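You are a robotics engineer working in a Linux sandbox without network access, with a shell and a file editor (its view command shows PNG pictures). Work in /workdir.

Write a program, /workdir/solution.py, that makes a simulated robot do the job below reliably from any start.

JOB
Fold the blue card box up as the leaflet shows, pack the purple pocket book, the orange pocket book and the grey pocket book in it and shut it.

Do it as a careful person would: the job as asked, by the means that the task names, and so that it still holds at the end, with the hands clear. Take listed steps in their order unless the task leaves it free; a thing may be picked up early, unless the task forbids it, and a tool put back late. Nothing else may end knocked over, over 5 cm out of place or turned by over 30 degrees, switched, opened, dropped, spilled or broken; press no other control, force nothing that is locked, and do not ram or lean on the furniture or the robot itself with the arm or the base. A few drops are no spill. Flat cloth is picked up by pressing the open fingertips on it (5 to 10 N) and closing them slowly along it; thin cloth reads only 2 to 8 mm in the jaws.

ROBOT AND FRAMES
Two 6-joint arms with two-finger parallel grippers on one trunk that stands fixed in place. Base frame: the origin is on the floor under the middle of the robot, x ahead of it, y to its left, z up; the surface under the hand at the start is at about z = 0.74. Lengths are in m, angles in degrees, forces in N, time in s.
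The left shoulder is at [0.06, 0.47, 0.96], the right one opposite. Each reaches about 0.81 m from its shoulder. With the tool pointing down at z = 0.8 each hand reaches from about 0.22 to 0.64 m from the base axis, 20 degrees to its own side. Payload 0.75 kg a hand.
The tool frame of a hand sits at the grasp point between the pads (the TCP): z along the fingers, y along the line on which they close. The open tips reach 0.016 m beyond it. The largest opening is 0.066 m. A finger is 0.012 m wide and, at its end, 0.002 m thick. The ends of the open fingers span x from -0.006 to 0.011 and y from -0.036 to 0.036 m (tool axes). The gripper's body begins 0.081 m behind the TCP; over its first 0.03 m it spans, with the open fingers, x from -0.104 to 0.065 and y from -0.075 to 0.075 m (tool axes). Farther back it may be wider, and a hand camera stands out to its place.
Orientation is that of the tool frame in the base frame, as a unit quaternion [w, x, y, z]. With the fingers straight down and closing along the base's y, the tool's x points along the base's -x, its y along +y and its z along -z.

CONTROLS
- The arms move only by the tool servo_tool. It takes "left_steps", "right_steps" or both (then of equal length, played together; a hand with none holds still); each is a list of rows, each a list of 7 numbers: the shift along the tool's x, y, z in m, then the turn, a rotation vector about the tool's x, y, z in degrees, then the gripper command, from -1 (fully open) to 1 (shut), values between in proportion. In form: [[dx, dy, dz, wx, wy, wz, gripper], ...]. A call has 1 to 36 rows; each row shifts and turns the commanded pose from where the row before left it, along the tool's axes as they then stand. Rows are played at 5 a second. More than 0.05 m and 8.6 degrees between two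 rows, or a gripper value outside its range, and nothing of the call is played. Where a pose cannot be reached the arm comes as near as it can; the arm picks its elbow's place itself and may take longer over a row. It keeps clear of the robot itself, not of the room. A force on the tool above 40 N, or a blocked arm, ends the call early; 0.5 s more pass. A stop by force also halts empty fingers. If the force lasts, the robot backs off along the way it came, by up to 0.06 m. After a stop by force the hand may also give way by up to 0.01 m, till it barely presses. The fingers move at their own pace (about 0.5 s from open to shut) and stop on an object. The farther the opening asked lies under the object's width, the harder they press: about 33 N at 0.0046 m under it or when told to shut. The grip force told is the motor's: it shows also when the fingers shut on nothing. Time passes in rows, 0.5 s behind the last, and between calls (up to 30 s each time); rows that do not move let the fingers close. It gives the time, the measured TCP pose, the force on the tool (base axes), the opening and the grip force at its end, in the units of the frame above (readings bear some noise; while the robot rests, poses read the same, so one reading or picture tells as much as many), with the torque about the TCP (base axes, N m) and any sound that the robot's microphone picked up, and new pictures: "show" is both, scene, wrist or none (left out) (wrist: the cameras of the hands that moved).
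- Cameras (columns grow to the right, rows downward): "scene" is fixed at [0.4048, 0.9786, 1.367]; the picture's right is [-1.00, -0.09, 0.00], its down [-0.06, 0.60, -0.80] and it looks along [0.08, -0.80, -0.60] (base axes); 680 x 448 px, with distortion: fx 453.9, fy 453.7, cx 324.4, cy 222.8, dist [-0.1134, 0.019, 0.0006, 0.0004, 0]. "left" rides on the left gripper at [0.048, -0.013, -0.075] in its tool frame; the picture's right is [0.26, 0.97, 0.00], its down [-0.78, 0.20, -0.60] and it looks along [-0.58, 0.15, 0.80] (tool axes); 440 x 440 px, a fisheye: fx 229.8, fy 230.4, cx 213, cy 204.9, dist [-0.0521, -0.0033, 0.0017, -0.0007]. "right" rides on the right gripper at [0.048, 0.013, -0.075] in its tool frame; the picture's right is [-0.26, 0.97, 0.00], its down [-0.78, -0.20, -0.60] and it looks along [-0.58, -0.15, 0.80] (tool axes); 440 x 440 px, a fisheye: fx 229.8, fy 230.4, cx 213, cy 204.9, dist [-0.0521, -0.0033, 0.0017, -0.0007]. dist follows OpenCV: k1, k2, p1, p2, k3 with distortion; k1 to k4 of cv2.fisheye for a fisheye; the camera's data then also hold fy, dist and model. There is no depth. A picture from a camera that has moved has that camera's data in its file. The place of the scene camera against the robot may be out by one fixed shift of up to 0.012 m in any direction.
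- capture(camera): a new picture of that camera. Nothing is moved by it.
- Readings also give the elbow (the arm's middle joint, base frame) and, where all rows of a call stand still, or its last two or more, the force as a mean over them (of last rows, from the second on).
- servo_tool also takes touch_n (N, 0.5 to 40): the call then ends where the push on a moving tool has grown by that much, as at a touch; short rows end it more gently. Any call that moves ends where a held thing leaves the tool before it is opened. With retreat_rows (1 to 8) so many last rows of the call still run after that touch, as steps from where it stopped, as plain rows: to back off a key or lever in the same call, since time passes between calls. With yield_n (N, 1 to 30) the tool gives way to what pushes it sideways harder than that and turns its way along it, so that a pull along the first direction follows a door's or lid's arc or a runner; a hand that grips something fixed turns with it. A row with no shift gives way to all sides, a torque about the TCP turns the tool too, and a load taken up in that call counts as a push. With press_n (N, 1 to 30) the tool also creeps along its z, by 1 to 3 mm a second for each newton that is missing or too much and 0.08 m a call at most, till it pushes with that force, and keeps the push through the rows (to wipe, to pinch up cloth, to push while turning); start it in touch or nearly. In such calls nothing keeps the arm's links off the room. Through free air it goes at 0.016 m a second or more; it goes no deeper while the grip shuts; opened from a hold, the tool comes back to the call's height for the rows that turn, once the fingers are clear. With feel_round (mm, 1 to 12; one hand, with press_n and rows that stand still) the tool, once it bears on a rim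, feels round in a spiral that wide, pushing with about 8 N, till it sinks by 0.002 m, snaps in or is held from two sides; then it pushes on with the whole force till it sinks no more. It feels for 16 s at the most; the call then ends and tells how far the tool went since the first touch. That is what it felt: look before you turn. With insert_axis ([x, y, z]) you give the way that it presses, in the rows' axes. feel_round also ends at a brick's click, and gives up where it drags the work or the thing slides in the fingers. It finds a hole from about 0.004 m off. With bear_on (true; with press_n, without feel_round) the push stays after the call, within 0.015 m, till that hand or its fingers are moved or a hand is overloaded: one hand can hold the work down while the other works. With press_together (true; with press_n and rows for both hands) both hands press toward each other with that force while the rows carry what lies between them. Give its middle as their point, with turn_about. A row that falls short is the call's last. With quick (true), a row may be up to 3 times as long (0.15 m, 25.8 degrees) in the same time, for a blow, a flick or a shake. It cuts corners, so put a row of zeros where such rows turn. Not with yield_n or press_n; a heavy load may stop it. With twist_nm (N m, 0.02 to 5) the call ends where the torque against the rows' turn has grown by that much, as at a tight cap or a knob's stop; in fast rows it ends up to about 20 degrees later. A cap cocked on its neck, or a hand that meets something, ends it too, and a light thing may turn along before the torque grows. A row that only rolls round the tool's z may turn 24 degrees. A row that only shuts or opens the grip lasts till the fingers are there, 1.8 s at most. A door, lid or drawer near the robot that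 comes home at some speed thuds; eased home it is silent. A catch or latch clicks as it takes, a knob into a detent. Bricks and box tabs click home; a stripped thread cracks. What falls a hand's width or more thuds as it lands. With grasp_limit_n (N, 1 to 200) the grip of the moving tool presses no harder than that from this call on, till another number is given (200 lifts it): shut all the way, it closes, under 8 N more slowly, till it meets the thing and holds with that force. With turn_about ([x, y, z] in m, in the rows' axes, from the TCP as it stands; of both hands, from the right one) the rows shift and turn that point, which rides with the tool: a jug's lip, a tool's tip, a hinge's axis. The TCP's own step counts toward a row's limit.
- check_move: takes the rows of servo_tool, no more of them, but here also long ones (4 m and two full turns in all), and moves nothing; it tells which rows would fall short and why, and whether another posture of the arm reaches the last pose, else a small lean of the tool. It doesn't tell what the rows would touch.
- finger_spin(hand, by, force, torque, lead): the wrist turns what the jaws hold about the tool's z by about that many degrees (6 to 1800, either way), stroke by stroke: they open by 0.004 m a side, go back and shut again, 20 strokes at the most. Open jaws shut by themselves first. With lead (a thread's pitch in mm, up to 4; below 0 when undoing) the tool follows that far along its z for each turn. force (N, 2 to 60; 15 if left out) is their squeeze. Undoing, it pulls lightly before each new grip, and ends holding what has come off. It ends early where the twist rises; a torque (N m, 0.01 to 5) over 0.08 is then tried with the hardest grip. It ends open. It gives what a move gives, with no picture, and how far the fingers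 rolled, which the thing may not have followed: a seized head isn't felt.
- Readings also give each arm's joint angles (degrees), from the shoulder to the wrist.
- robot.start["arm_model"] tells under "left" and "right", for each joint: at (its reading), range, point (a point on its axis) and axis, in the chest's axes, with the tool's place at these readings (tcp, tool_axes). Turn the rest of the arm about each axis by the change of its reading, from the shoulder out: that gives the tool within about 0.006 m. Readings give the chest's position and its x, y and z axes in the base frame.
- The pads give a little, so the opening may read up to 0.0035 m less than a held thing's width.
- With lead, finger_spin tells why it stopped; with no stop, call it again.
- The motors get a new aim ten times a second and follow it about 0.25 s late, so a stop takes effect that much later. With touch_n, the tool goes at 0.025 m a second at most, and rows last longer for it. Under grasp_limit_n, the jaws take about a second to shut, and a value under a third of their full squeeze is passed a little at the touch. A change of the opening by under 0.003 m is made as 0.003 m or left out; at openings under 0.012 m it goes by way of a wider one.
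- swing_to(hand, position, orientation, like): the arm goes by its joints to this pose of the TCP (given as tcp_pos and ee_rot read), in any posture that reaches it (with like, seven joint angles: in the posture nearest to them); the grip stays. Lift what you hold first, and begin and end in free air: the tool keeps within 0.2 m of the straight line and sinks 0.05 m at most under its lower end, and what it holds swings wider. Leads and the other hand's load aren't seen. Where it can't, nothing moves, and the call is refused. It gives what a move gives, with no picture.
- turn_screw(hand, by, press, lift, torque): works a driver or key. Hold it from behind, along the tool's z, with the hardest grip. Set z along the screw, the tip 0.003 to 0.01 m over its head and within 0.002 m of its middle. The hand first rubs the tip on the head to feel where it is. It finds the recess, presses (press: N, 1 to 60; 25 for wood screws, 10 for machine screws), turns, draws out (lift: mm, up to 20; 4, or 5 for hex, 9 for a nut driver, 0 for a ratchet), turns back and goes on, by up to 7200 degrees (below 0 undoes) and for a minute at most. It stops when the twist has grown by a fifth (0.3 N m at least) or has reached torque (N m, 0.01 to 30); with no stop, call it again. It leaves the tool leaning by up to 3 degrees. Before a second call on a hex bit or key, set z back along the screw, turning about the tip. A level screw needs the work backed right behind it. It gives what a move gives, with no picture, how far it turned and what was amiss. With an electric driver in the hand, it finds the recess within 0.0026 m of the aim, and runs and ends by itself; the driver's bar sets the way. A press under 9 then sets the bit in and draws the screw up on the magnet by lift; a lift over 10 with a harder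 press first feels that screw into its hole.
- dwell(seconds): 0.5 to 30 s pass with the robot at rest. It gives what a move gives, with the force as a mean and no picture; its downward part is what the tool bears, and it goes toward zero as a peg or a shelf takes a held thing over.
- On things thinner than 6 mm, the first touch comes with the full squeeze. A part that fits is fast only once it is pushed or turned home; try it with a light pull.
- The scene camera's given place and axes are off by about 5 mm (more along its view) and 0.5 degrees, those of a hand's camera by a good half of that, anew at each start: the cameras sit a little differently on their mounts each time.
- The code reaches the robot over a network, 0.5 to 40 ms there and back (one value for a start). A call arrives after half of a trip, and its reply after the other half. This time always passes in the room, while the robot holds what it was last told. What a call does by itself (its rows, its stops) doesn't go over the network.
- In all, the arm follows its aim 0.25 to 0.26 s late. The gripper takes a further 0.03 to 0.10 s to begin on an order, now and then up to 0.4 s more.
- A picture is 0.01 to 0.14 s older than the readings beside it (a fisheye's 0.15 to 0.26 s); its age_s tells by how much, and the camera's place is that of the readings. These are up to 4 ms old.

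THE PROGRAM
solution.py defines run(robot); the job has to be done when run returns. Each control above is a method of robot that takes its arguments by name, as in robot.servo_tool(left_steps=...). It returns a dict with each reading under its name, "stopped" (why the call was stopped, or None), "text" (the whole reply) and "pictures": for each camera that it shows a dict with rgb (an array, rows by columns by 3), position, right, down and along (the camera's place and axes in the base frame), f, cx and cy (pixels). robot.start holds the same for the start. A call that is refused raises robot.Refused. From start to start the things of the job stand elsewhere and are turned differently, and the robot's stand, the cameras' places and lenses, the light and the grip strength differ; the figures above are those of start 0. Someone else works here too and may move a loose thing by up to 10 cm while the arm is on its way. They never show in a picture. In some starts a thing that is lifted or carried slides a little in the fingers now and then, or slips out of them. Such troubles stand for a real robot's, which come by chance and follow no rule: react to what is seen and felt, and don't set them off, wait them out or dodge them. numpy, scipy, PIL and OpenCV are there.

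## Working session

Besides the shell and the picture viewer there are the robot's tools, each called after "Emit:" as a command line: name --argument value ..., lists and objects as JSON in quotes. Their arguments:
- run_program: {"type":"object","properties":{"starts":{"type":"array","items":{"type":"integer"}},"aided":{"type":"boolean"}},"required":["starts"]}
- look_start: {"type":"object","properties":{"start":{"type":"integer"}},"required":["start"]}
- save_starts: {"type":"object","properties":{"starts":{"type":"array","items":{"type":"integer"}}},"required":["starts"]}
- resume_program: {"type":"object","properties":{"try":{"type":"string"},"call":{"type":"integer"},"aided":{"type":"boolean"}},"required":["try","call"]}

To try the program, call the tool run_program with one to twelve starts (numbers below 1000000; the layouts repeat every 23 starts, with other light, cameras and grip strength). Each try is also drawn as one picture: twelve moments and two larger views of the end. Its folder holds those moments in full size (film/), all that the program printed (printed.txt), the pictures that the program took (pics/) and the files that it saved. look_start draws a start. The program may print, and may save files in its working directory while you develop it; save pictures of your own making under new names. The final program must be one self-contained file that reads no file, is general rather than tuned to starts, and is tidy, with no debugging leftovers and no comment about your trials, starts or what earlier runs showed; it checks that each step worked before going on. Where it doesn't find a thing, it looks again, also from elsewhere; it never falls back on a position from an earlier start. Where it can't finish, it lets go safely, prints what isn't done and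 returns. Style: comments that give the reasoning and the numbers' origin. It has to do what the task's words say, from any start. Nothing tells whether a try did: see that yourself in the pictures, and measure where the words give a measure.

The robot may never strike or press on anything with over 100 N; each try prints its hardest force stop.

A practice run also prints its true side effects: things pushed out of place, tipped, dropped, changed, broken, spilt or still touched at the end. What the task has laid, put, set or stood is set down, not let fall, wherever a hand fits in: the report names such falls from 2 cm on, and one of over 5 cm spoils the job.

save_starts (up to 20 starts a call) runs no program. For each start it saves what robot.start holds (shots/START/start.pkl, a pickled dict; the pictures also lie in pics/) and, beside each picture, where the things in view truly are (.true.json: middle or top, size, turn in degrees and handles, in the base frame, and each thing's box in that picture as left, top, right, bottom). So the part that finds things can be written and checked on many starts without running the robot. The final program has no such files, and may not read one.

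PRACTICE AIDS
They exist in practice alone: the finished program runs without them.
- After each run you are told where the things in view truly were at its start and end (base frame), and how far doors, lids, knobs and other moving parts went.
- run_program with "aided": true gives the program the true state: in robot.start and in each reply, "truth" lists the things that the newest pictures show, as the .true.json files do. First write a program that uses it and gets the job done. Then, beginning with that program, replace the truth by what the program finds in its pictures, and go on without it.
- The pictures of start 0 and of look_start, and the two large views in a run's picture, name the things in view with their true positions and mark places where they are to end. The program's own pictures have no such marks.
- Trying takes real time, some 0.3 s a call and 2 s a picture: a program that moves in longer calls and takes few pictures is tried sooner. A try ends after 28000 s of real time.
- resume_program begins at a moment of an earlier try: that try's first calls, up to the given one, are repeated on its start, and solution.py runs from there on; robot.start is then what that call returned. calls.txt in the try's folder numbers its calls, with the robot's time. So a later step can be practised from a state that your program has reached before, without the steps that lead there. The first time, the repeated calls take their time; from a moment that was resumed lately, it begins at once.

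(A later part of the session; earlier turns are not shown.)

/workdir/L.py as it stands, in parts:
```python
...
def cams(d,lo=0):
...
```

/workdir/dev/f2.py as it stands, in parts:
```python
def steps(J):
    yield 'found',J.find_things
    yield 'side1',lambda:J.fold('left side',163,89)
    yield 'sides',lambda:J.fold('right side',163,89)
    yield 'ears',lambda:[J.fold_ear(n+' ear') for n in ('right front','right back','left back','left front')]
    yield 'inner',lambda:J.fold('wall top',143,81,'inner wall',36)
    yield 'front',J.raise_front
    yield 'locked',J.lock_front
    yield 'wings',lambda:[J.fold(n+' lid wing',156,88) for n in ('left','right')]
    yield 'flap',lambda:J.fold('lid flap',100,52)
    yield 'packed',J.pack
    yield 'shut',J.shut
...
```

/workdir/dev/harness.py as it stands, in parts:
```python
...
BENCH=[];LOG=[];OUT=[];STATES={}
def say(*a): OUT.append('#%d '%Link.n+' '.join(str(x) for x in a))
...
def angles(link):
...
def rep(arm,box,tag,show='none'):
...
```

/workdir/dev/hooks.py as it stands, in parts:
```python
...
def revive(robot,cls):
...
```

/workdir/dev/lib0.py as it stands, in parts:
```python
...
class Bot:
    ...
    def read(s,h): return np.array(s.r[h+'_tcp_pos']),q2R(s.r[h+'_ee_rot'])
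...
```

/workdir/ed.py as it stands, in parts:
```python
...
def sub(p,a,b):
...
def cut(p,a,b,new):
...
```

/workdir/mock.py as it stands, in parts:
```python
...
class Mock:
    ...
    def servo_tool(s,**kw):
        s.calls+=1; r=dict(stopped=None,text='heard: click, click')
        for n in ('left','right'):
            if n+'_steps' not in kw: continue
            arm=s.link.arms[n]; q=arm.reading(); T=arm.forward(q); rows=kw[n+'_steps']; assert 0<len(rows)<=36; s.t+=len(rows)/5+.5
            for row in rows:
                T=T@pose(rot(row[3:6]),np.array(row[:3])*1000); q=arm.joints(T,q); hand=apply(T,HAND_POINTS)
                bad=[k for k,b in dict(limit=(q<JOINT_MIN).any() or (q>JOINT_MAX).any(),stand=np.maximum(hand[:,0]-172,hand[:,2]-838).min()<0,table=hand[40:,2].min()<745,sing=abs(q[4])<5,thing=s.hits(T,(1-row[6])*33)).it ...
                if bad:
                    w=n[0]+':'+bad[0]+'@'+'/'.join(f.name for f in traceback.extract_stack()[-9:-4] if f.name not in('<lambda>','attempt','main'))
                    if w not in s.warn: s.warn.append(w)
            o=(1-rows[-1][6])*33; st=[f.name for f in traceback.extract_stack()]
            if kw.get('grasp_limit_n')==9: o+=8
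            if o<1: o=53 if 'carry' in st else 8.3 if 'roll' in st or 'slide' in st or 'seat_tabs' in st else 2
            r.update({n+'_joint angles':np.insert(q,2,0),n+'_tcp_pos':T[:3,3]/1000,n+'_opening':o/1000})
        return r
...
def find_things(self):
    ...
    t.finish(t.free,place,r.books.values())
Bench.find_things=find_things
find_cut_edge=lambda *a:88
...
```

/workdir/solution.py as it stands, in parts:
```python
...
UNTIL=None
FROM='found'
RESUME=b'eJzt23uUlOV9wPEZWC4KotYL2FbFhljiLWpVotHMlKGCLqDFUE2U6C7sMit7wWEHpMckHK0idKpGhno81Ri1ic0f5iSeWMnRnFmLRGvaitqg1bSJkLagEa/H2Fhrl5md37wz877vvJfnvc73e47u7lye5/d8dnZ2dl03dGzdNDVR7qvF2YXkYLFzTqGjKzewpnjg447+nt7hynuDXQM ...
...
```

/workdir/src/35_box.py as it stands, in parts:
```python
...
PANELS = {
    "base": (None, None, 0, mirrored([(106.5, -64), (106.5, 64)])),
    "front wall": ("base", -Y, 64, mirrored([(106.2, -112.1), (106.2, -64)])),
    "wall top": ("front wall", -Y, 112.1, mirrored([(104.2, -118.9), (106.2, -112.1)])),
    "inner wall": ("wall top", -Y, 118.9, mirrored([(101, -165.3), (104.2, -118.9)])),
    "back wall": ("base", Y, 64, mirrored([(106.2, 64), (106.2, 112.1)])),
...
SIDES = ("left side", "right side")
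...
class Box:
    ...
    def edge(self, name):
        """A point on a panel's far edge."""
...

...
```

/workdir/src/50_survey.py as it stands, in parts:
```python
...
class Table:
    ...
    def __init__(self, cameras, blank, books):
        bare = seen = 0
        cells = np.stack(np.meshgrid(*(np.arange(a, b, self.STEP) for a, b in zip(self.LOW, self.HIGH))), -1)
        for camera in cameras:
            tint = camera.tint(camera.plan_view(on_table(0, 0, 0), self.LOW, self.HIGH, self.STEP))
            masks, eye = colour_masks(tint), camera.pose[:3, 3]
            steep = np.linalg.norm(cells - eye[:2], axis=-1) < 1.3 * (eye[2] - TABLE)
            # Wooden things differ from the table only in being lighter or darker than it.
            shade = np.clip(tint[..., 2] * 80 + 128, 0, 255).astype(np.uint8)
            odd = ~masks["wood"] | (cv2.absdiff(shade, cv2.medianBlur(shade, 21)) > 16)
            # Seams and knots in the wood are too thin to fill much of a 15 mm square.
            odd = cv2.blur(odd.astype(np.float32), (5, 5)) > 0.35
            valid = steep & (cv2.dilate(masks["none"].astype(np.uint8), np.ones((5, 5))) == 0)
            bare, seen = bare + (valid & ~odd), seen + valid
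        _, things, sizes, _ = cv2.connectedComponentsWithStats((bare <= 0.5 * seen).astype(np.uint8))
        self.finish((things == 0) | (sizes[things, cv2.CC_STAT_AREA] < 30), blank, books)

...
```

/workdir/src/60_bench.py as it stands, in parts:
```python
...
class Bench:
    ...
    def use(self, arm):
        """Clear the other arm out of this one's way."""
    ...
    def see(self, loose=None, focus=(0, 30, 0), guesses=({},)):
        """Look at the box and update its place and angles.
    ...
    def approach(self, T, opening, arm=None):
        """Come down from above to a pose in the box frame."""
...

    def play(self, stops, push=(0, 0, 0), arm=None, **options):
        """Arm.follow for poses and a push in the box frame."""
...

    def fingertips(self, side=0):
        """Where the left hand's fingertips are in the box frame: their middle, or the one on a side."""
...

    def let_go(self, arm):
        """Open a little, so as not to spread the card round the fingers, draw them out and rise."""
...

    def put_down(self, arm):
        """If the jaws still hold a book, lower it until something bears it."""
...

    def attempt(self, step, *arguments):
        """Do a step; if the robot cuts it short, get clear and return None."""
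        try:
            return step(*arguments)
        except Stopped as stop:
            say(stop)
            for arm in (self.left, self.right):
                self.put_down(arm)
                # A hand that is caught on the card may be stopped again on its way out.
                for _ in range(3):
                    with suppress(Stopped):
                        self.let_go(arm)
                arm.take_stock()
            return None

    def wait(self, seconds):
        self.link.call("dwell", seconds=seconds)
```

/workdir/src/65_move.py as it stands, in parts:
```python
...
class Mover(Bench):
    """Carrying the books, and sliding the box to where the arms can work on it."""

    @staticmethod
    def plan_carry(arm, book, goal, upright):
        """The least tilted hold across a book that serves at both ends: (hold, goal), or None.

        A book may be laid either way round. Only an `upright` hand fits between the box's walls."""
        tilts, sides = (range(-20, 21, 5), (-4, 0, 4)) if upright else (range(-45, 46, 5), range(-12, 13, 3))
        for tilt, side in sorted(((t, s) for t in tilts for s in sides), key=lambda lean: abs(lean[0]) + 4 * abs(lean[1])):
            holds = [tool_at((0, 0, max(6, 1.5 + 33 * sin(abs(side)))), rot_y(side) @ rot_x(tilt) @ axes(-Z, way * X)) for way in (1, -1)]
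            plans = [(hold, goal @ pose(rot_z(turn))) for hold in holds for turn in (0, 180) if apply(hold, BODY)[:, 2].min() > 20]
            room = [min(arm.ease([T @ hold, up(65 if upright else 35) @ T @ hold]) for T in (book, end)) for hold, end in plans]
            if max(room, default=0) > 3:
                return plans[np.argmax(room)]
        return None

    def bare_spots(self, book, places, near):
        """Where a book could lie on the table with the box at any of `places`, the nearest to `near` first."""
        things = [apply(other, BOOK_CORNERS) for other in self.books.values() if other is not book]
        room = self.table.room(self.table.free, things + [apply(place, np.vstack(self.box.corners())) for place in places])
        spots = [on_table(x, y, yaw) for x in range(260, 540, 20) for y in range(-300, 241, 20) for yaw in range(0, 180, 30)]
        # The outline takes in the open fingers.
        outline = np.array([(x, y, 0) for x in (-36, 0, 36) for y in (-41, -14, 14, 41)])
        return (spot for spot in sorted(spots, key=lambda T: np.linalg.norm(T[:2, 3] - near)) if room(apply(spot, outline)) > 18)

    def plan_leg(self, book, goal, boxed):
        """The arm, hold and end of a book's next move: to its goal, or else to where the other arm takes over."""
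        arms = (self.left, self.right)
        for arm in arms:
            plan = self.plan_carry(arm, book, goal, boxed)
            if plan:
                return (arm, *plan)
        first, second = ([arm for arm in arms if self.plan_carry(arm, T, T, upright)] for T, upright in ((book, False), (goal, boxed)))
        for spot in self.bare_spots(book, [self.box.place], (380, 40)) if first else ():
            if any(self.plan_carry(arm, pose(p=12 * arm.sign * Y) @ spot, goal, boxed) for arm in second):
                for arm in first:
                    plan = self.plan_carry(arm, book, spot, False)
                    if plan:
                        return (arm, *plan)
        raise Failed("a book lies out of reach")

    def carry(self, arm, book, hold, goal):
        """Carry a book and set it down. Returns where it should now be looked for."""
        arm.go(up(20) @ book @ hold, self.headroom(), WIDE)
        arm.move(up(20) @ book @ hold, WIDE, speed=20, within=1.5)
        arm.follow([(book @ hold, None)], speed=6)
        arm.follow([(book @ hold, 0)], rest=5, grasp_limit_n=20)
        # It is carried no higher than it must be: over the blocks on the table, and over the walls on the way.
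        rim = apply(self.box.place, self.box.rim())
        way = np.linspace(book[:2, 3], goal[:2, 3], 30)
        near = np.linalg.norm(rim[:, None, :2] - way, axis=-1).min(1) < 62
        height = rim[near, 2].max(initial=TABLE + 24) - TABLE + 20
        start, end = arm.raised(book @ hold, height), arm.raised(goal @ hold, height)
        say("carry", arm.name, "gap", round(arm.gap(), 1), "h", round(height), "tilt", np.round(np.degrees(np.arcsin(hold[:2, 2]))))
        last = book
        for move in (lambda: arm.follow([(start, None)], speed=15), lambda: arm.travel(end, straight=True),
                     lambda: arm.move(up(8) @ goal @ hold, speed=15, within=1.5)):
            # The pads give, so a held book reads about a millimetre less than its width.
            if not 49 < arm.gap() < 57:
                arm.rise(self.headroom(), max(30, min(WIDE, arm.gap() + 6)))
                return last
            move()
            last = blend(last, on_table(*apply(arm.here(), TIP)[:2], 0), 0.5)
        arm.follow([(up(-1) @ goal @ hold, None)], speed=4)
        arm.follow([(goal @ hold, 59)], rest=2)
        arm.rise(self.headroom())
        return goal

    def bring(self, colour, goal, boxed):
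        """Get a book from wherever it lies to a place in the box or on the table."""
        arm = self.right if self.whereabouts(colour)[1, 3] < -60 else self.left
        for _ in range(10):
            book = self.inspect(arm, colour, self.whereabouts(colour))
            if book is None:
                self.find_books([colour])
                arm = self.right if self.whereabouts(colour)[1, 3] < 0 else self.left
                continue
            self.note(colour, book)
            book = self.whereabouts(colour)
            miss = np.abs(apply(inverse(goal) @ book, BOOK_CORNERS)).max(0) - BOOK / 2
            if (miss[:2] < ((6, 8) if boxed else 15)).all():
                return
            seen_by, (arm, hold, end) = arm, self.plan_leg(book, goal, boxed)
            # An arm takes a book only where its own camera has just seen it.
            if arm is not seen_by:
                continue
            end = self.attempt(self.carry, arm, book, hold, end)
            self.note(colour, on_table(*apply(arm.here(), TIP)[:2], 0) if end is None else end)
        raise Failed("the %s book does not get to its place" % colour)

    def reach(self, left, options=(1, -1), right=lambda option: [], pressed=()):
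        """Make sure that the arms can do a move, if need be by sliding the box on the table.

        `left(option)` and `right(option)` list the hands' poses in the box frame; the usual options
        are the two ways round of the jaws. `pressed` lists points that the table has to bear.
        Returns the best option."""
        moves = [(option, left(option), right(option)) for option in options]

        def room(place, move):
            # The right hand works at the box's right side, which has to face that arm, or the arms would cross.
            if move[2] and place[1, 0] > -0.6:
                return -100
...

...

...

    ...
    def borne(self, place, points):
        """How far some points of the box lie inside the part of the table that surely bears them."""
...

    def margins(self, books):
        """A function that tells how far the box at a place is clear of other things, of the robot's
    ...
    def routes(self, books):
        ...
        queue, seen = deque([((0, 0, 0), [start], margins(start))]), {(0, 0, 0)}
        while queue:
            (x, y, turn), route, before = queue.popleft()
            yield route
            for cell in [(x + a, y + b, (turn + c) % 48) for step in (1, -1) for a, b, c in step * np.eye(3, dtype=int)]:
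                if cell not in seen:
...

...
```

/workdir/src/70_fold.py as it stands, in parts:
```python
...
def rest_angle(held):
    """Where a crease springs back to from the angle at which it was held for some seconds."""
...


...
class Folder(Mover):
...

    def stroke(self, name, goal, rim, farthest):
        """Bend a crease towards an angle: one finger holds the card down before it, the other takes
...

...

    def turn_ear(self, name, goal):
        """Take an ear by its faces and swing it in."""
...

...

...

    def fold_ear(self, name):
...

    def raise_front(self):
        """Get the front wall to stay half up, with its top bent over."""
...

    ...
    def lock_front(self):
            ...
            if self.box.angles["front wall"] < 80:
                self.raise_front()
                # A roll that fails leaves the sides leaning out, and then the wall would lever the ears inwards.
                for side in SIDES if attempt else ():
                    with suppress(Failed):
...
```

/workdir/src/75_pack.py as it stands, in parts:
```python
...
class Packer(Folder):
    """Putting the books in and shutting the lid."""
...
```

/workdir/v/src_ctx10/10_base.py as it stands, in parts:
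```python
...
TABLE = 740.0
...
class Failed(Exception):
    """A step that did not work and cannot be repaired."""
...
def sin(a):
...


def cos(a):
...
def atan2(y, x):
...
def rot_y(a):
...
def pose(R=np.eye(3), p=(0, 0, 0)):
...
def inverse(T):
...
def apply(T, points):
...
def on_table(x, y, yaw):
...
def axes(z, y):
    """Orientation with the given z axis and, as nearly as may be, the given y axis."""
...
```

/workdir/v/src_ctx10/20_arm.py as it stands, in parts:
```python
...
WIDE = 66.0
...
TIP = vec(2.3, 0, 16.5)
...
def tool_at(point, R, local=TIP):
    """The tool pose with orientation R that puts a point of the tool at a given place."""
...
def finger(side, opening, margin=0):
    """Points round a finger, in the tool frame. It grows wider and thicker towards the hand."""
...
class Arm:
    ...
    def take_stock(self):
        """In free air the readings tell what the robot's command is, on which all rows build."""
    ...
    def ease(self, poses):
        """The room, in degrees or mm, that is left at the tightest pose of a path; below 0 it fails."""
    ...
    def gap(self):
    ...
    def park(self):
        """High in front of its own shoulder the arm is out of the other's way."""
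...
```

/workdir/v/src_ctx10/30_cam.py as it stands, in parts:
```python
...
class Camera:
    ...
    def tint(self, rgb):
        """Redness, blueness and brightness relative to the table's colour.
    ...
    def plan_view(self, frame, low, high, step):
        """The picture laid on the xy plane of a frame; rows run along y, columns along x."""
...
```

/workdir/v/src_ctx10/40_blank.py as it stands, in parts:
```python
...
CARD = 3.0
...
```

```bash
cd /workdir && head -10 src/45_books.py; cat L.py | head -40; ls runs/082_start8 runs/082_start8/pics | head -50; cat ed.py; cat mk.py
```

```text
# ----------------------------------------------------------------------------------------- books

# A book's frame lies in the middle of its underside, with y along its long side.
BOOK = vec(54, 82, 17)
BOOK_CORNERS = np.array([(-1, -1, 0), (1, -1, 0), (1, 1, 0), (-1, 1, 0)]) * BOOK / 2
PACKING_ORDER = ("purple", "orange", "grey")
# Redness and blueness of each thing, as Camera.tint gives them.
TINTS = {"wood": (0, 0), "card": (0, 1.02), "purple": (0.83, 0.56), "orange": (0.3, -0.12), "grey": (0, 0.49)}


import glob
exec(''.join(open(f).read() for f in sorted(glob.glob('/workdir/src/*.py')))+open('/workdir/dev/harness.py').read())
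import json
def last(): return sorted(glob.glob('/workdir/runs/*'))[-1]
def truth0(i):
    T={}
    for c in ['scene','left','right']:
        for t in json.load(open(f'/workdir/shots/{i}/pics/000_{c}.true.json'))['things']: T[t['name'].replace('blue card box','').strip() or 'box']=t
    return T
def start(i): return pickle.load(open(f'/workdir/shots/{i}/start.pkl','rb'))
class R: pass
def cams(d,lo=0):
    "all hand pictures of a run, placed as the program had them"
    i=int(d.split('start')[-1]); LOG=pickle.load(open(d+'/log.pkl','rb')); out=[]
    link=R(); link.reply={}
    for e in LOG:
        link.reply={**link.reply,**e['r']}
        for name in ('left','right'):
            if name in e['r'].get('pictures',{}) and e['n']>lo and e['control']=='servo_tool':
                arm=Arm.__new__(Arm); arm.__dict__.update(e['arms'][name]['all']); arm.link=link
                link.call=lambda *a,**k:e['r']; c=arm.look(); c.n=e['n']; c.name=name; c.truth=tru(link); out.append(c)
    return out
def sheet(ims,cols,f='v/a.png',scale=1):
    h=max(i.shape[0] for i in ims); w=max(i.shape[1] for i in ims); rows=(len(ims)+cols-1)//cols
    S=np.zeros((h*rows,w*cols,3),np.uint8)
    for n,i in enumerate(ims): S[n//cols*h:n//cols*h+i.shape[0],n%cols*w:n%cols*w+i.shape[1]]=np.clip(i,0,255)
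    cv2.imwrite(f,cv2.resize(S[...,::-1],None,fx=scale,fy=scale,interpolation=cv2.INTER_AREA))
runs/082_start8:
calls.txt
film
film.png
log.pkl
out.txt
pics
printed.txt
solution.py
states.pkl
table.pkl

runs/082_start8/pics:
000_left.json
000_left.png
000_right.json
000_right.png
000_scene.json
000_scene.png
004_scene.json
004_scene.png
006_left.json
006_left.png
009_left.json
009_left.png
011_left.json
011_left.png
014_left.json
014_left.png
016_left.json
016_left.png
019_left.json
019_left.png
022_left.json
022_left.png
024_left.json
024_left.png
030_right.json
030_right.png
032_right.json
032_right.png
035_right.json
035_right.png
037_right.json
037_right.png
040_right.json
040_right.png
042_right.json
042_right.png
045_right.json
import glob
def sub(p,a,b):
    p=glob.glob('/workdir/src/%s*'%p)[0] if isinstance(p,int) else p
    s=open(p).read(); assert a in s,(p,a); open(p,'w').write(s.replace(a,b))
def cut(p,a,b,new):
    p=glob.glob('/workdir/src/%s*'%p)[0] if isinstance(p,int) else p
    s=open(p).read(); i=s.index(a); j=s.index(b,i+1) if b else len(s); open(p,'w').write(s[:i]+new+s[j:])
import sys,glob,pickle,base64,zlib,os
# [UNTIL=x] mk.py experiment [run_dir checkpoint]
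s=''.join(open(f).read() for f in sorted(glob.glob('src/*.py')))+open('dev/harness.py').read()+open('dev/hooks.py').read()
s+='UNTIL=%r\n'%os.environ.get('UNTIL')
if len(sys.argv)>2:
    d=glob.glob('runs/'+sys.argv[2]+'*')[0]
    if sys.argv[3].isdigit():
        e=[e for e in pickle.load(open(f'{d}/log.pkl','rb')) if e['n']==int(sys.argv[3])][0]
        S=dict(n=e['n'],arms={k:v['all'] for k,v in e['arms'].items()},extra=dict(**e['bench'],table=pickle.load(open(f'{d}/table.pkl','rb')))); sys.argv[3]=sys.argv[4]
    else: S=pickle.load(open(f'{d}/states.pkl','rb'))[sys.argv[3]]
    s+='FROM=%r\nRESUME=%r\n'%(sys.argv[3],base64.b64encode(zlib.compress(pickle.dumps(S)))); print('resume',d,'call',S['n'])
else: s+='RESUME=FROM=None\n'
open('solution.py','w').write(s+open(sys.argv[1]).read())
```

```bash
cd /workdir && cat > t1.py <<'E'
exec(open('L.py').read())
d='runs/082_start8'; C=[c for c in cams(d) if c.n<=55]; print(len(C))
for p in ((600,210),(427,290)):
    for c in C:
        eye=c.pose[:3,3]
        if np.linalg.norm(np.array(p)-eye[:2])<1.3*(eye[2]-TABLE):
            t=c.tint(c.plan_view(on_table(0,0,0),np.array(p)-6,np.array(p)+6,3)).mean((0,1))
            print(p,c.n,t.round(2),c.wood)
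E
python3 t1.py
```

```text
24
(600, 210) 5 [ 0.1  -0.11 -0.16] [196. 132.  66.]
(600, 210) 11 [ 0.    0.61 -3.07] [202. 139.  70.]
(600, 210) 13 [ 0.15 -0.14 -0.39] [195. 131.  67.]
(600, 210) 15 [ 0.06 -0.07 -0.04] [176. 114.  53.]
(600, 210) 17 [ 0.12 -0.02 -0.58] [165. 112.  55.]
(600, 210) 23 [ 0.17 -0.12 -0.3 ] [183. 128.  64.]
(600, 210) 27 [ 0.    0.63 -2.99] [189. 127.  63.]
(600, 210) 29 [ 0.11 -0.08 -0.28] [192. 132.  66.]
(600, 210) 35 [ 0.24 -0.16 -0.31] [181. 126.  61.]
(600, 210) 40 [ 0.    0.6  -3.12] [212. 146.  75.]
(600, 210) 42 [ 0.19 -0.17 -0.37] [198. 137.  68.]
(600, 210) 49 [ 0.    0.61 -3.18] [225. 155.  79.]
(600, 210) 51 [ 0.17 -0.13 -0.29] [207. 142.  72.]
(600, 210) 53 [ 0.13 -0.05 -0.1 ] [188. 126.  64.]
(600, 210) 55 [ 0.    0.59 -3.  ] [185. 131.  67.]
(427, 290) 5 [-0.09  0.02 -0.11] [196. 132.  66.]
(427, 290) 7 [ 0.06  0.25 -1.77] [203. 136.  68.]
(427, 290) 11 [ 0.    0.61 -3.07] [202. 139.  70.]
(427, 290) 13 [-0.    0.63 -3.01] [195. 131.  67.]
(427, 290) 15 [ 0.    0.68 -2.9 ] [176. 114.  53.]
(427, 290) 17 [-0.04 -0.03 -0.1 ] [165. 112.  55.]
(427, 290) 19 [-0.03  0.63 -2.93] [185. 124.  62.]
(427, 290) 23 [ 0.    0.6  -2.98] [183. 128.  64.]
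(427, 290) 29 [ 0.    0.61 -3.02] [192. 132.  66.]
(427, 290) 31 [ 0.    0.59 -2.96] [178. 126.  63.]
(427, 290) 35 [ 0.16 -0.1  -0.2 ] [181. 126.  61.]
(427, 290) 40 [ 0.12 -0.17 -0.51] [212. 146.  75.]
(427, 290) 49 [ 0.1  -0.11 -0.39] [225. 155.  79.]
(427, 290) 51 [ 0.    0.61 -3.09] [207. 142.  72.]
(427, 290) 53 [ 0.02 -0.07 -0.13] [188. 126.  64.]
(427, 290) 55 [ 0.19 -0.12 -0.29] [185. 131.  67.]
```

```bash
cd /workdir && cp -r src v/src_ctx11 && cat > t2.py <<'E'
from ed import *
sub(50,'''            odd = ~masks["wood"] | (cv2''','''            odd = ~(masks["wood"] | masks["orange"]) | (cv2''')
sub(50,'''            # Wooden things differ from the table only in being lighter or darker than it.''','''            # Dark planks look orange. Wooden things differ from the table only in being lighter or darker.''')
sub(65,'''        while queue:
            (x, y, turn), route, before = queue.popleft()
            yield route
            for cell in [(x + a, y + b, (turn + c) % 48) for step in (1, -1) for a, b, c in step * np.eye(3, dtype=int)]:''',
'''        # Pressed on, the flat blank slides but does not turn; that takes a wall to hold it by.
        steps = np.eye(3, dtype=int)[:3 if any(self.box.angles[side] > 70 for side in SIDES) else 2]
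        while queue:
            (x, y, turn), route, before = queue.popleft()
            yield route
            for cell in [(x + a, y + b, (turn + c) % 48) for a, b, c in (*steps, *-steps)]:''')
cut(70,'''    def stroke(self''','''    def turn_ear(''','''    @staticmethod
    def beyond_edge(crease, way, out, lift=0):
        """The pose with the outer fingertip on the table, `out` from a crease, and the other clear of the card."""
        return crease @ tool_at((out, 0, lift - CARD / 2), rot_y(5) @ axes(-Z, way * X), TIP + Y * way * WIDE / 2)

    def meet_edge(self, crease, way, out):
        """Bring the outer fingertip down well beyond a flat panel's edge, and draw it in until it nudges the blank.

        Returns the crease's frame as it then lies."""
        self.approach(self.beyond_edge(crease, way, out + 7, 4), WIDE)
        self.play([(self.beyond_edge(crease, way, out + 7), None)], speed=1.5)
        self.play([(self.beyond_edge(crease, way, out + 7), None)], -4 * Z)
        self.play([(self.beyond_edge(crease, way, out - 3), None)], -4 * Z - 5 * crease[:3, 0], speed=2)
        return crease @ pose(p=(apply(inverse(crease), self.fingertips(way))[0] - out) * X)

    def stroke(self, name, goal, rim, farthest):
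        """Bend a crease towards an angle: one finger holds the card down before it, the other takes
        the far edge of the panel `rim` and is rocked up over the first.

        The holding finger stays within `farthest` of the crease. Returns the angle reached, or 0 after a slip."""
        arm, crease = self.use(self.left), self.box.crease(name)
        out, _, height = apply(inverse(crease), self.box.edge(rim))
        height = max(height, 0)
        length, angle, flat = np.hypot(out, height), atan2(height, out), height < 6
        stand = WIDE - out if flat else np.clip(WIDE - 5 - max(0, out) - 1.5 * sin(angle), 5, farthest)

        def bend(tilt):
            return tilt + np.degrees(np.arcsin(min(1, (height + stand * sin(tilt)) / length)))

        def span(tilt, bent):
            return stand * cos(tilt) + length * cos(bent - tilt) - 2.5 * sin(tilt)

        def tool(way, tilt, opening, lift=0):
            # The holding fingertip rolls back a little as the hand rocks.
            return crease @ tool_at((-stand - 1.8 - 0.07 * max(tilt, 0), 0, 1.3 + lift), rot_y(-tilt) @ axes(-Z, way * X),
                                    TIP - Y * way * (opening / 2 + 1.8))

        top = 45 if angle < 42 else 35
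        while bend(top) > goal and top > 10:
            top -= 1
        # At the top the jaws close further, until the edge would meet the holding finger.
        goal = min(goal, top + 88 + np.degrees(np.arcsin(min(1, (stand * cos(top) - 2.5 * sin(top) - 1.3) / length))))
        closed = (stand * sin(goal) + 1.5 + 2.3 * cos(goal)) / sin(goal - top) if goal > top + 90 else span(top, goal)
        closed = max(closed, 12.5)
        pinch = max(span(top, bend(top)) - 12, closed, 30, stand * cos(top) + 12)
        way = self.reach(lambda w: [tool(w, 0, WIDE, 80), *[self.beyond_edge(crease, w, out + 7)] * int(flat),
                                    *(tool(w, t, WIDE) for t in np.linspace(0, top, 4)), tool(w, top, 20)],
                         pressed=apply(crease, [(0, 0, 0), (-stand, 0, 0)]))
        outward, first = crease[:3, 0], 0
        if flat:
            crease = self.meet_edge(crease, way, out)
            self.rep("met", crease)
            # At this tilt both fingertips bear, one on the card and one on the table. The jaws are told
            # to close by so little that a holding finger which slips does not get to the crease.
            self.play([(tool(way, -2.3, WIDE), None)], -11 * Z, turn_speed=1.2)
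            self.play([(tool(way, -2.3, WIDE), 56)], -11 * Z, rest=5, grasp_limit_n=5)
            o1 = arm.gap()
            stand = arm.gap() - out
            crease = crease @ pose(p=(arm.gap() - WIDE) * X)
            # Only friction lifts the edge. Rather than squeeze harder, the hand drags at the blank as
            # hard as the table lets it; and it goes slowly, so that the crease has time to give.
            first, self.drag = 21, -25 * Z - 6.5 * outward
            self.play([(tool(way, 0, span(0, angle)), None)], -25 * Z - 3 * outward, turn_speed=1.2)
            self.play([(pose(p=-0.2 * min(t, 14) * outward) @ tool(way, t, span(t, bend(t))), None)
                       for t in (0, 0, 2, 4, 6, *np.linspace(8, first, 27))], -25 * Z - 6.5 * outward, grasp_limit_n=9)
            self.rep("%s o=%.1f O=%.1f" % (name, o1, span(first, bend(first))), crease)
            slipped = arm.gap() < 57.5
        else:
            self.approach(tool(way, 0, WIDE, 4), WIDE)
            self.play([(tool(way, 0, WIDE), None)], speed=1.5)
            self.play([(tool(way, 0, WIDE), None)], -11 * Z)
            self.play([(tool(way, 0, max(span(0, angle), pinch)), pinch)], -11 * Z, rest=6, grasp_limit_n=5)
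            self.play([(tool(way, 0, max(span(0, angle), pinch)), None)], -21 * Z)
            slipped = False
        if slipped:
            top, reached = first, 0
        else:
            press, reached = -21 * Z - 3 * outward, bend(top)
            tilts = np.linspace(first, top, 16 if angle < 42 else 8)
            self.play([(tool(way, t, max(span(t, bend(t)), pinch)), pinch) for t in tilts], press, grasp_limit_n=9 if flat else 6)
            free = arm.gap() < pinch + 2
            self.rep("%s top %d d=%.0f O=%.1f" % (name, top, stand, span(top, reached)), crease)
            if free and height > 15:
                reached = goal
                if pinch > closed + 3:
                    self.play([(tool(way, top, o), o) for o in np.arange(closed, pinch - 3, 4)[::-1]], press, rest=1, grasp_limit_n=15)
                    self.rep("closed g=%.0f end=%.1f" % (goal, closed), crease)
            elif free:
                # Card that was low still resists at the top, unless the finger has slipped off its edge.
                reached = 0
            if reached:
                self.wait(6 if free else 3)
        openings = np.arange(WIDE, max(12, arm.gap() + 3), -6)[::-1]
        self.play([(tool(way, top, min(WIDE, arm.gap() + 4)), None)] + [(tool(way, top, min(WIDE, o + 6)), o) for o in openings], -12 * Z)
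        self.play([(tool(way, t, WIDE), WIDE) for t in np.linspace(top, 0, 8)], -6 * Z, turn_speed=7)
        self.play([(tool(way, 0, WIDE, lift), None) for lift in (6, 70)], speed=20)
        return reached

    def fold(self, name, goal, least, rim=None, farthest=46):
        """Bend a crease stroke by stroke, over to `goal`, until it stays at `least` or beyond."""
        for _ in range(14):
            if self.box.angles[name] >= least:
                return
            reached = self.attempt(self.stroke, name, goal, rim or name, farthest)
            if reached:
                self.box.angles[name] = max(self.box.angles[name], rest_angle(reached))
            loose = {name: np.arange(0, self.box.angles[name] + 13 if reached else 121, 3)}
            if name.endswith("side") and reached and reached > 150:
                # Bent right over, a side presses its ears on the walls, which bends them back.
                self.box.angles.update({ear: -32 for ear in PANELS if PANELS[ear][0] == name})
            # A low panel's angle shows best from straight above, a steep one's from over the box's middle.
            self.see(loose, apply(self.box.crease(name), X * (20 if self.box.angles[name] < 45 else -75)))
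            if reached == goal:
                goal += np.clip(least + 2 - self.box.angles[name], 3, 8)
        if self.box.angles[name] < least - 4:
            raise Failed("the %s does not stay folded" % name)

    def fold_sides(self):
        """The nearer side comes first: once it stands, the blank can be turned by it."""
        for side in sorted(SIDES, key=lambda side: np.linalg.norm(apply(self.box.place, self.box.edge(side)) - self.left.shoulder)):
            self.fold(side, 163, 89)
            self.mark(side)

''')
sub(70,"first, self.drag = 21, -25 * Z - 6.5 * outward","first = 21")
sub('dev/f2.py','''    yield 'side1',lambda:J.fold('left side',163,89)
    yield 'sides',lambda:J.fold('right side',163,89)
''','''    yield 'sides',J.fold_sides
''')
sub('mock.py',"if kw.get('grasp_limit_n')==9: o+=8","if kw.get('grasp_limit_n')==9 or abs(o-56)<1e-3: o+=8")
E
python3 t2.py; cat dev/harness.py | sed -n 1,200p | grep -n "def rep" -A14; timeout 550 python3 mock.py dev/f2.py 8 10 14 21 19 0
```

```text
39:def rep(arm,box,tag,show='none'):
40-    g=float(np.clip(1-2*arm.opening/WIDE,-1,1))
41-    if show!='none': arm.link.call('servo_tool',show=show,**{arm.name+'_steps':[[0.]*6+[g]]})
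42-    r=arm.link.reply; T=inverse(box)@arm.pose(); o=r[arm.name+'_opening']*1000
43-    f=lambda v:np.round(v,1)
44-    say(tag,'tips',f(apply(T,TIP+(0,-o/2,0))),f(apply(T,TIP+(0,o/2,0))),'open %.1f'%o,r[arm.name+'_grasp_force'],'F',np.round(box[:3,:3].T@r.get(arm.name+'_mean force') if 'mean force' in r['text'] else box[:3,:3].T@r[arm.name+'_contact_force']),angles(arm.link))
45-def tbox(link,box,ref):
46-    t=tru(link)['box']; return on_table(*(box[:2,3]+np.array(t['centre'][:2])*1000-ref),yaw_of(box))
47-
48-FLAT={}
49-def true_box(link,box):
50-    """dev: the box state from the truth"""
51-    T=tru(link); P=[];Q=[]
52-    for k in PANELS:
53-        if k in T: box.angles[k]=T[k]['now']
8 110s c0 fou FAILED the box cannot be brought within reach fold_sides/fold/attempt/stroke/reach
10 1223s c8 rig lef >534,334,96 rig rig lef >523,317,58 lef ear >486,332,20 cal >370,219,-100 loc >310,249,-100 win fla cal car cal cal cal pac >341,220,-77 shu 
14 1179s c5 rig lef rig rig lef >441,275,51 lef ear >418,242,28 >358,237,-69 >353,206,-92 loc >308,236,-92 win fla cal car cal car cal pac >340,216,-77 shu 
21 1139s c7 rig lef rig rig lef >463,368,137 lef ear cal >369,255,-103 loc >324,270,-103 win fla cal cal car cal pac >338,241,-81 shu 
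19 1193s c5 lef >369,168,-78 rig rig rig lef lef ear >396,141,-56 >368,187,-93 loc >278,177,-86 win fla car cal car cal car cal pac >327,158,-71 shu 
0 1167s c10 lef rig rig rig lef lef ear cal cal >386,208,-99 loc >326,268,-99 win fla cal cal cal cal pac >342,238,-77 shu 
```

```bash
cd /workdir && cat > dev/e21.py <<'E'
def main(robot):
    J=Packer(robot); J.find_things()
    def reach(left,options=(1,-1),right=None,pressed=()):
        mv=[left(o) for o in options]; m=J.margins(J.books.values())
        for dx in range(30,-151,-30):
            print(dx,' | '.join('%4.0f %3.0f %3.0f %3.0f'%(max(J.left.ease(P@T for T in v) for v in mv),J.borne(P,pressed),min(m(P)[[0,2,3]]),m(P)[1]) for dy in range(-30,121,30) for P in [pose(p=(dx,dy,0))@J.box.place]))
        raise Failed('x')
    J.reach=reach
    J.stroke('right side',163,'right side',46)
E
python3 mock.py dev/e21.py 8
```

```text
30   -1  64   0  -8 |   -1  36   0  21 |   -4   9   0  49 |   -2 -19   0  77 |    4 -46   0 104 |    9 -74 -22 132
0 -100  76  19   4 | -100  48  19  31 |   -3  21  19  58 |    4  -7  19  87 |    9 -34  17 115 |   14 -61 -11 143
-30 -100  88 -11  -3 |   -0  61 -11  26 |    3  33 -11  53 |    9   6 -11  79 |   14 -22 -11 109 |   17 -50 -11 139
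-60   -1 100 -41  -9 |    3  73 -41  13 |    8  45 -41  43 |   13  17 -41  73 |   17 -11 -41 103 |   20 -40 -41 133
-90   -1 112 -71 -16 |    6  84 -71  12 |   12  55 -71  42 |   16  27 -71  72 |   20  -2 -71 102 |   23 -30 -71 132
-120    4 122 -101  -9 |   10  93 -101  19 |   15  65 -101  47 |   19  36 -101  77 |   22   8 -101 107 |   25 -20 -101 137
-150    7 131 -131  -3 |   12 103 -131  26 |   17  74 -131  56 |   21  46 -131  84 |   24  17 -131 113 |   24 -11 -131 143
8 110s c0  FAILED x stroke/reach
```

```bash
cd /workdir && cat > t2.py <<'E'
from ed import *
sub(70,'''        arm, crease = self.use(self.left), self.box.crease(name)
        out, _, height''','''        arm, crease = self.use(self.left), self.box.crease(name)
        if name in SIDES:
            # A side that lies far from the shoulder is worked on near its closer end.
            away = apply(inverse(self.box.place @ crease), arm.shoulder)[1]
            crease = crease @ pose(p=np.sign(away) * np.clip(abs(away) - 430, 0, 40) * Y)
        out, _, height''')
sub(70,'''    def raise_front(self):''','''    def fold_ears(self):
        for corner in ("right front", "right back", "left back", "left front"):
            self.fold_ear(corner + " ear")

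    def raise_front(self):''')
s=open('src/70_fold.py').read().rstrip('\n')+'''

    def fold_lid_edges(self):
        """The wings must stay just beyond square to pass inside the side walls; the flap is bent further as it is tucked in."""
        for wing in ("left lid wing", "right lid wing"):
            self.fold(wing, 156, 88)
        self.fold("lid flap", 100, 52)


'''
open('src/70_fold.py','w').write(s)
sub(70,'''                self.raise_front()
''','''                self.raise_front()
                self.mark("front")
''')
cut(60,'''    def attempt(self''','''    def wait(''','''    def get_clear(self):
        """Let go of everything and lift both hands."""
        for arm in (self.left, self.right):
            self.put_down(arm)
            # A hand that is caught on the card may be stopped again on its way out.
            for _ in range(3):
                with suppress(Stopped):
                    self.let_go(arm)
            arm.take_stock()

    def attempt(self, step, *arguments):
        """Do a step; if the robot cuts it short, get clear and return None."""
        try:
            return step(*arguments)
        except Stopped as stop:
            say(stop)
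            self.get_clear()
            return None

''')
s=open('src/75_pack.py').read().rstrip('\n')+'\n\n\n'
open('src/75_pack.py','w').write(s)
open('src/90_run.py','w').write('''# --------------------------------------------------------------------------------------- the job

STEPS = (("find the blank and the books", Packer.find_things),
         ("fold up the sides", Packer.fold_sides),
         ("turn in the ears", Packer.fold_ears),
         ("roll and lock the front wall", Packer.lock_front),
         ("fold the lid's wings and flap", Packer.fold_lid_edges),
         ("pack the books", Packer.pack),
         ("shut the lid", Packer.shut))


def run(robot):
    packer = Packer(robot)
    for n, (_, step) in enumerate(STEPS):
        try:
            step(packer)
        except (Failed, robot.Refused) as reason:
            print("Gave up: %s. Not done: %s." % (reason, ", ".join(what for what, _ in STEPS[n:])))
            break
    for step in (packer.get_clear, packer.left.park, packer.right.park):
        with suppress(Failed, robot.Refused):
            step()
''')
open('dev/f2.py','w').write('''def main(robot):
    J=revive(robot,Packer) if RESUME else Packer(robot); go=not RESUME; BENCH.append(J)
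    for name,(_,f) in zip('found sides ears locked flap packed shut'.split(),STEPS):
        if go:
            f(J); J.mark(name)
            if name==UNTIL: return
        go=go or name=={'front':'ears','rolled':'ears','left side':'found','right side':'found'}.get(FROM,FROM)
    J.get_clear(); J.left.park(); J.right.park()
''')
E
python3 t2.py; sed -n 1,38p dev/harness.py; sed -n 54,120p dev/harness.py; timeout 550 python3 mock.py dev/f2.py 8 10
```

```text
# ---- dev harness
import pickle, traceback, base64, zlib, time
np.set_printoptions(precision=2,suppress=True,linewidth=170)
BENCH=[];LOG=[];OUT=[];STATES={}
def say(*a): OUT.append('#%d '%Link.n+' '.join(str(x) for x in a))
Link.n=0
_call=Link.call
def _logged(self,control,**kw):
    r=_call(self,control,**kw); Link.n+=1
    for l in r['text'].split('\n'):
        if re.search('sound|click|thud|heard|microph',l): say('SOUND',l[:120])
    LOG.append(dict(bench=BENCH[0].state() if BENCH else None,n=Link.n,control=control,kw=kw,r=r,arms={k:dict(off=a.offsets,mount=a.mount,cmd=a.command,all=pickle.loads(pickle.dumps({k:v for k,v in a.__dict__.items() if k!='link'}))) for k,a in getattr(self,'arms',{}).items()}))
    return r
Link.call=_logged
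_ai=Arm.__init__
def _arm_init(self,link,name):
    _ai(self,link,name); link.__dict__.setdefault('arms',{})[name]=self
Arm.__init__=_arm_init
def tru(link):
    return {t['name'].replace('blue card box','').strip() or 'box':t for t in link.reply.get('truth',[])}
SHORT={'left side':'LS','right side':'RS','left front ear':'LFE','right front ear':'RFE','left back ear':'LBE','right back ear':'RBE','front wall':'FW','wall top':'WT','inner wall':'IW','back wall':'BW','lid':'LID','lid flap':'FL','left lid wing':'LW','right lid wing':'RW'}
def angles(link):
    T=tru(link); s=' '.join('%s=%g'%(v,T[k]['now']) for k,v in SHORT.items() if k in T and abs(T[k]['now'])>0.4)
    b=T.get('box')
    return s+(' | box %s %g tilt %s'%(b['centre'],b['yaw'],b.get('tilt')) if b else ' | no box')
def checkpoint(name,link,**extra):
    STATES[name]=dict(n=Link.n,arms={k:{a:b for a,b in v.__dict__.items() if a!='link'} for k,v in link.arms.items()},extra=extra)
    STATES[name]=pickle.loads(pickle.dumps(STATES[name])); say('checkpoint',name)
def restore(robot):
    S=pickle.loads(zlib.decompress(base64.b64decode(RESUME))); link=Link(robot); Link.n=S['n']; link.arms={}
    for k,d in S['arms'].items():
        a=Arm.__new__(Arm); a.push=np.zeros(3); a.__dict__.update(d); a.link=link; link.arms[k]=a; a.__dict__.setdefault('aim',a.reading())
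    return link,S['extra']
def run(robot):
    try: main(robot)
    except Exception: say(traceback.format_exc()); print('EXC')
    if BENCH and BENCH[0].table: pickle.dump(dict(BENCH[0].table.__dict__),open('table.pkl','wb'))
    pickle.dump(LOG,open('log.pkl','wb')); pickle.dump(STATES,open('states.pkl','wb')); open('out.txt','w').write('\n'.join(OUT)+'\n')
    box.place=np.eye(4)
    for k,t in T.items():
        if k in CENTRES: P.append(apply(box.frame(k if k!='box' else 'base'),CENTRES[k])[:2]); Q.append(np.array(t['centre'][:2])*1000)
    P=np.array(P);Q=np.array(Q);p=P-P.mean(0);q=Q-Q.mean(0)
    yaw=atan2((p[:,0]*q[:,1]-p[:,1]*q[:,0]).sum(),(p*q).sum())
    box.place=on_table(*(Q.mean(0)-rot_z(yaw)[:2,:2]@P.mean(0)),yaw)
    return box
CENTRES={'front wall': (0.3, -88.6, 1.5), 'wall top': (0.1, -115.8, 1.5), 'inner wall': (-0.2, -143.0, 1.5), 'back wall': (-0.0, 87.6, 1.5), 'lid': (0.1, 171.2, 1.5), 'lid flap': (-0.2, 249.3, 1.5), 'left side': (-130.4, -0.2, 1.5), 'left front ear': (-130.7, -90.1, 1.5), 'left back ear': (-130.4, 87.4, 1.5), 'left lid wing': (-119.7, 174.1, 1.5), 'box': (0.0, 0.0, 1.5)}
for _k,_v in list(CENTRES.items()):
    if _k.startswith('left'): CENTRES['right'+_k[4:]]=(-_v[0],_v[1],_v[2])
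def true_book(link,c):
    t=tru(link).get(c+' pocket book'); return None if t is None else pose(rot_z(t['yaw']),np.array(t['centre'])*1000-Z*8)Traceback (most recent call last):
  File "/workdir/mock.py", line 54, in <module>
    try: main(r)
         ~~~~^^^
  File "<string>", line 5, in main
  File "<string>", line 1062, in find_things
  File "<string>", line 1039, in find_blank
  File "<string>", line 1006, in use
  File "<string>", line 423, in park
  File "<string>", line 419, in go
  File "<string>", line 399, in travel
  File "<string>", line 325, in follow
  File "<string>", line 1950, in _logged
  File "<string>", line 448, in call
  File "/workdir/mock.py", line 13, in servo_tool
    arm=s.link.arms[n]; q=arm.reading(); T=arm.forward(q); rows=kw[n+'_steps']; assert 0<len(rows)<=36; s.t+=len(rows)/5+.5
        ^^^^^^
AttributeError: 'Mock' object has no attribute 'link'
```

```bash
cd /workdir && sed -i 's/^Bench.find_things=find_things/STEPS=(("find",find_things),)+STEPS[1:]/' mock.py && (timeout 550 python3 mock.py dev/f2.py 0 1 2 3 4 5 6 7 8 9 10 11 > v/m1.txt & timeout 550 python3 mock.py dev/f2.py 12 13 14 15 16 17 18 19 20 21 22 > v/m2.txt; wait); cat v/m1.txt v/m2.txt | grep -E "FAIL|@|^8 |Error"; cat v/m1.txt v/m2.txt | wc -l; python3 mk.py dev/f2.py
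```

```text
8 1183s c4 >455,92,66 rig lef >461,126,81 rig rig lef >404,80,14 lef ear >347,89,-32 >332,56,-47 loc >356,39,-24 >375,3,-9 fla car car car pac >326,33,-54 shu 
23
```

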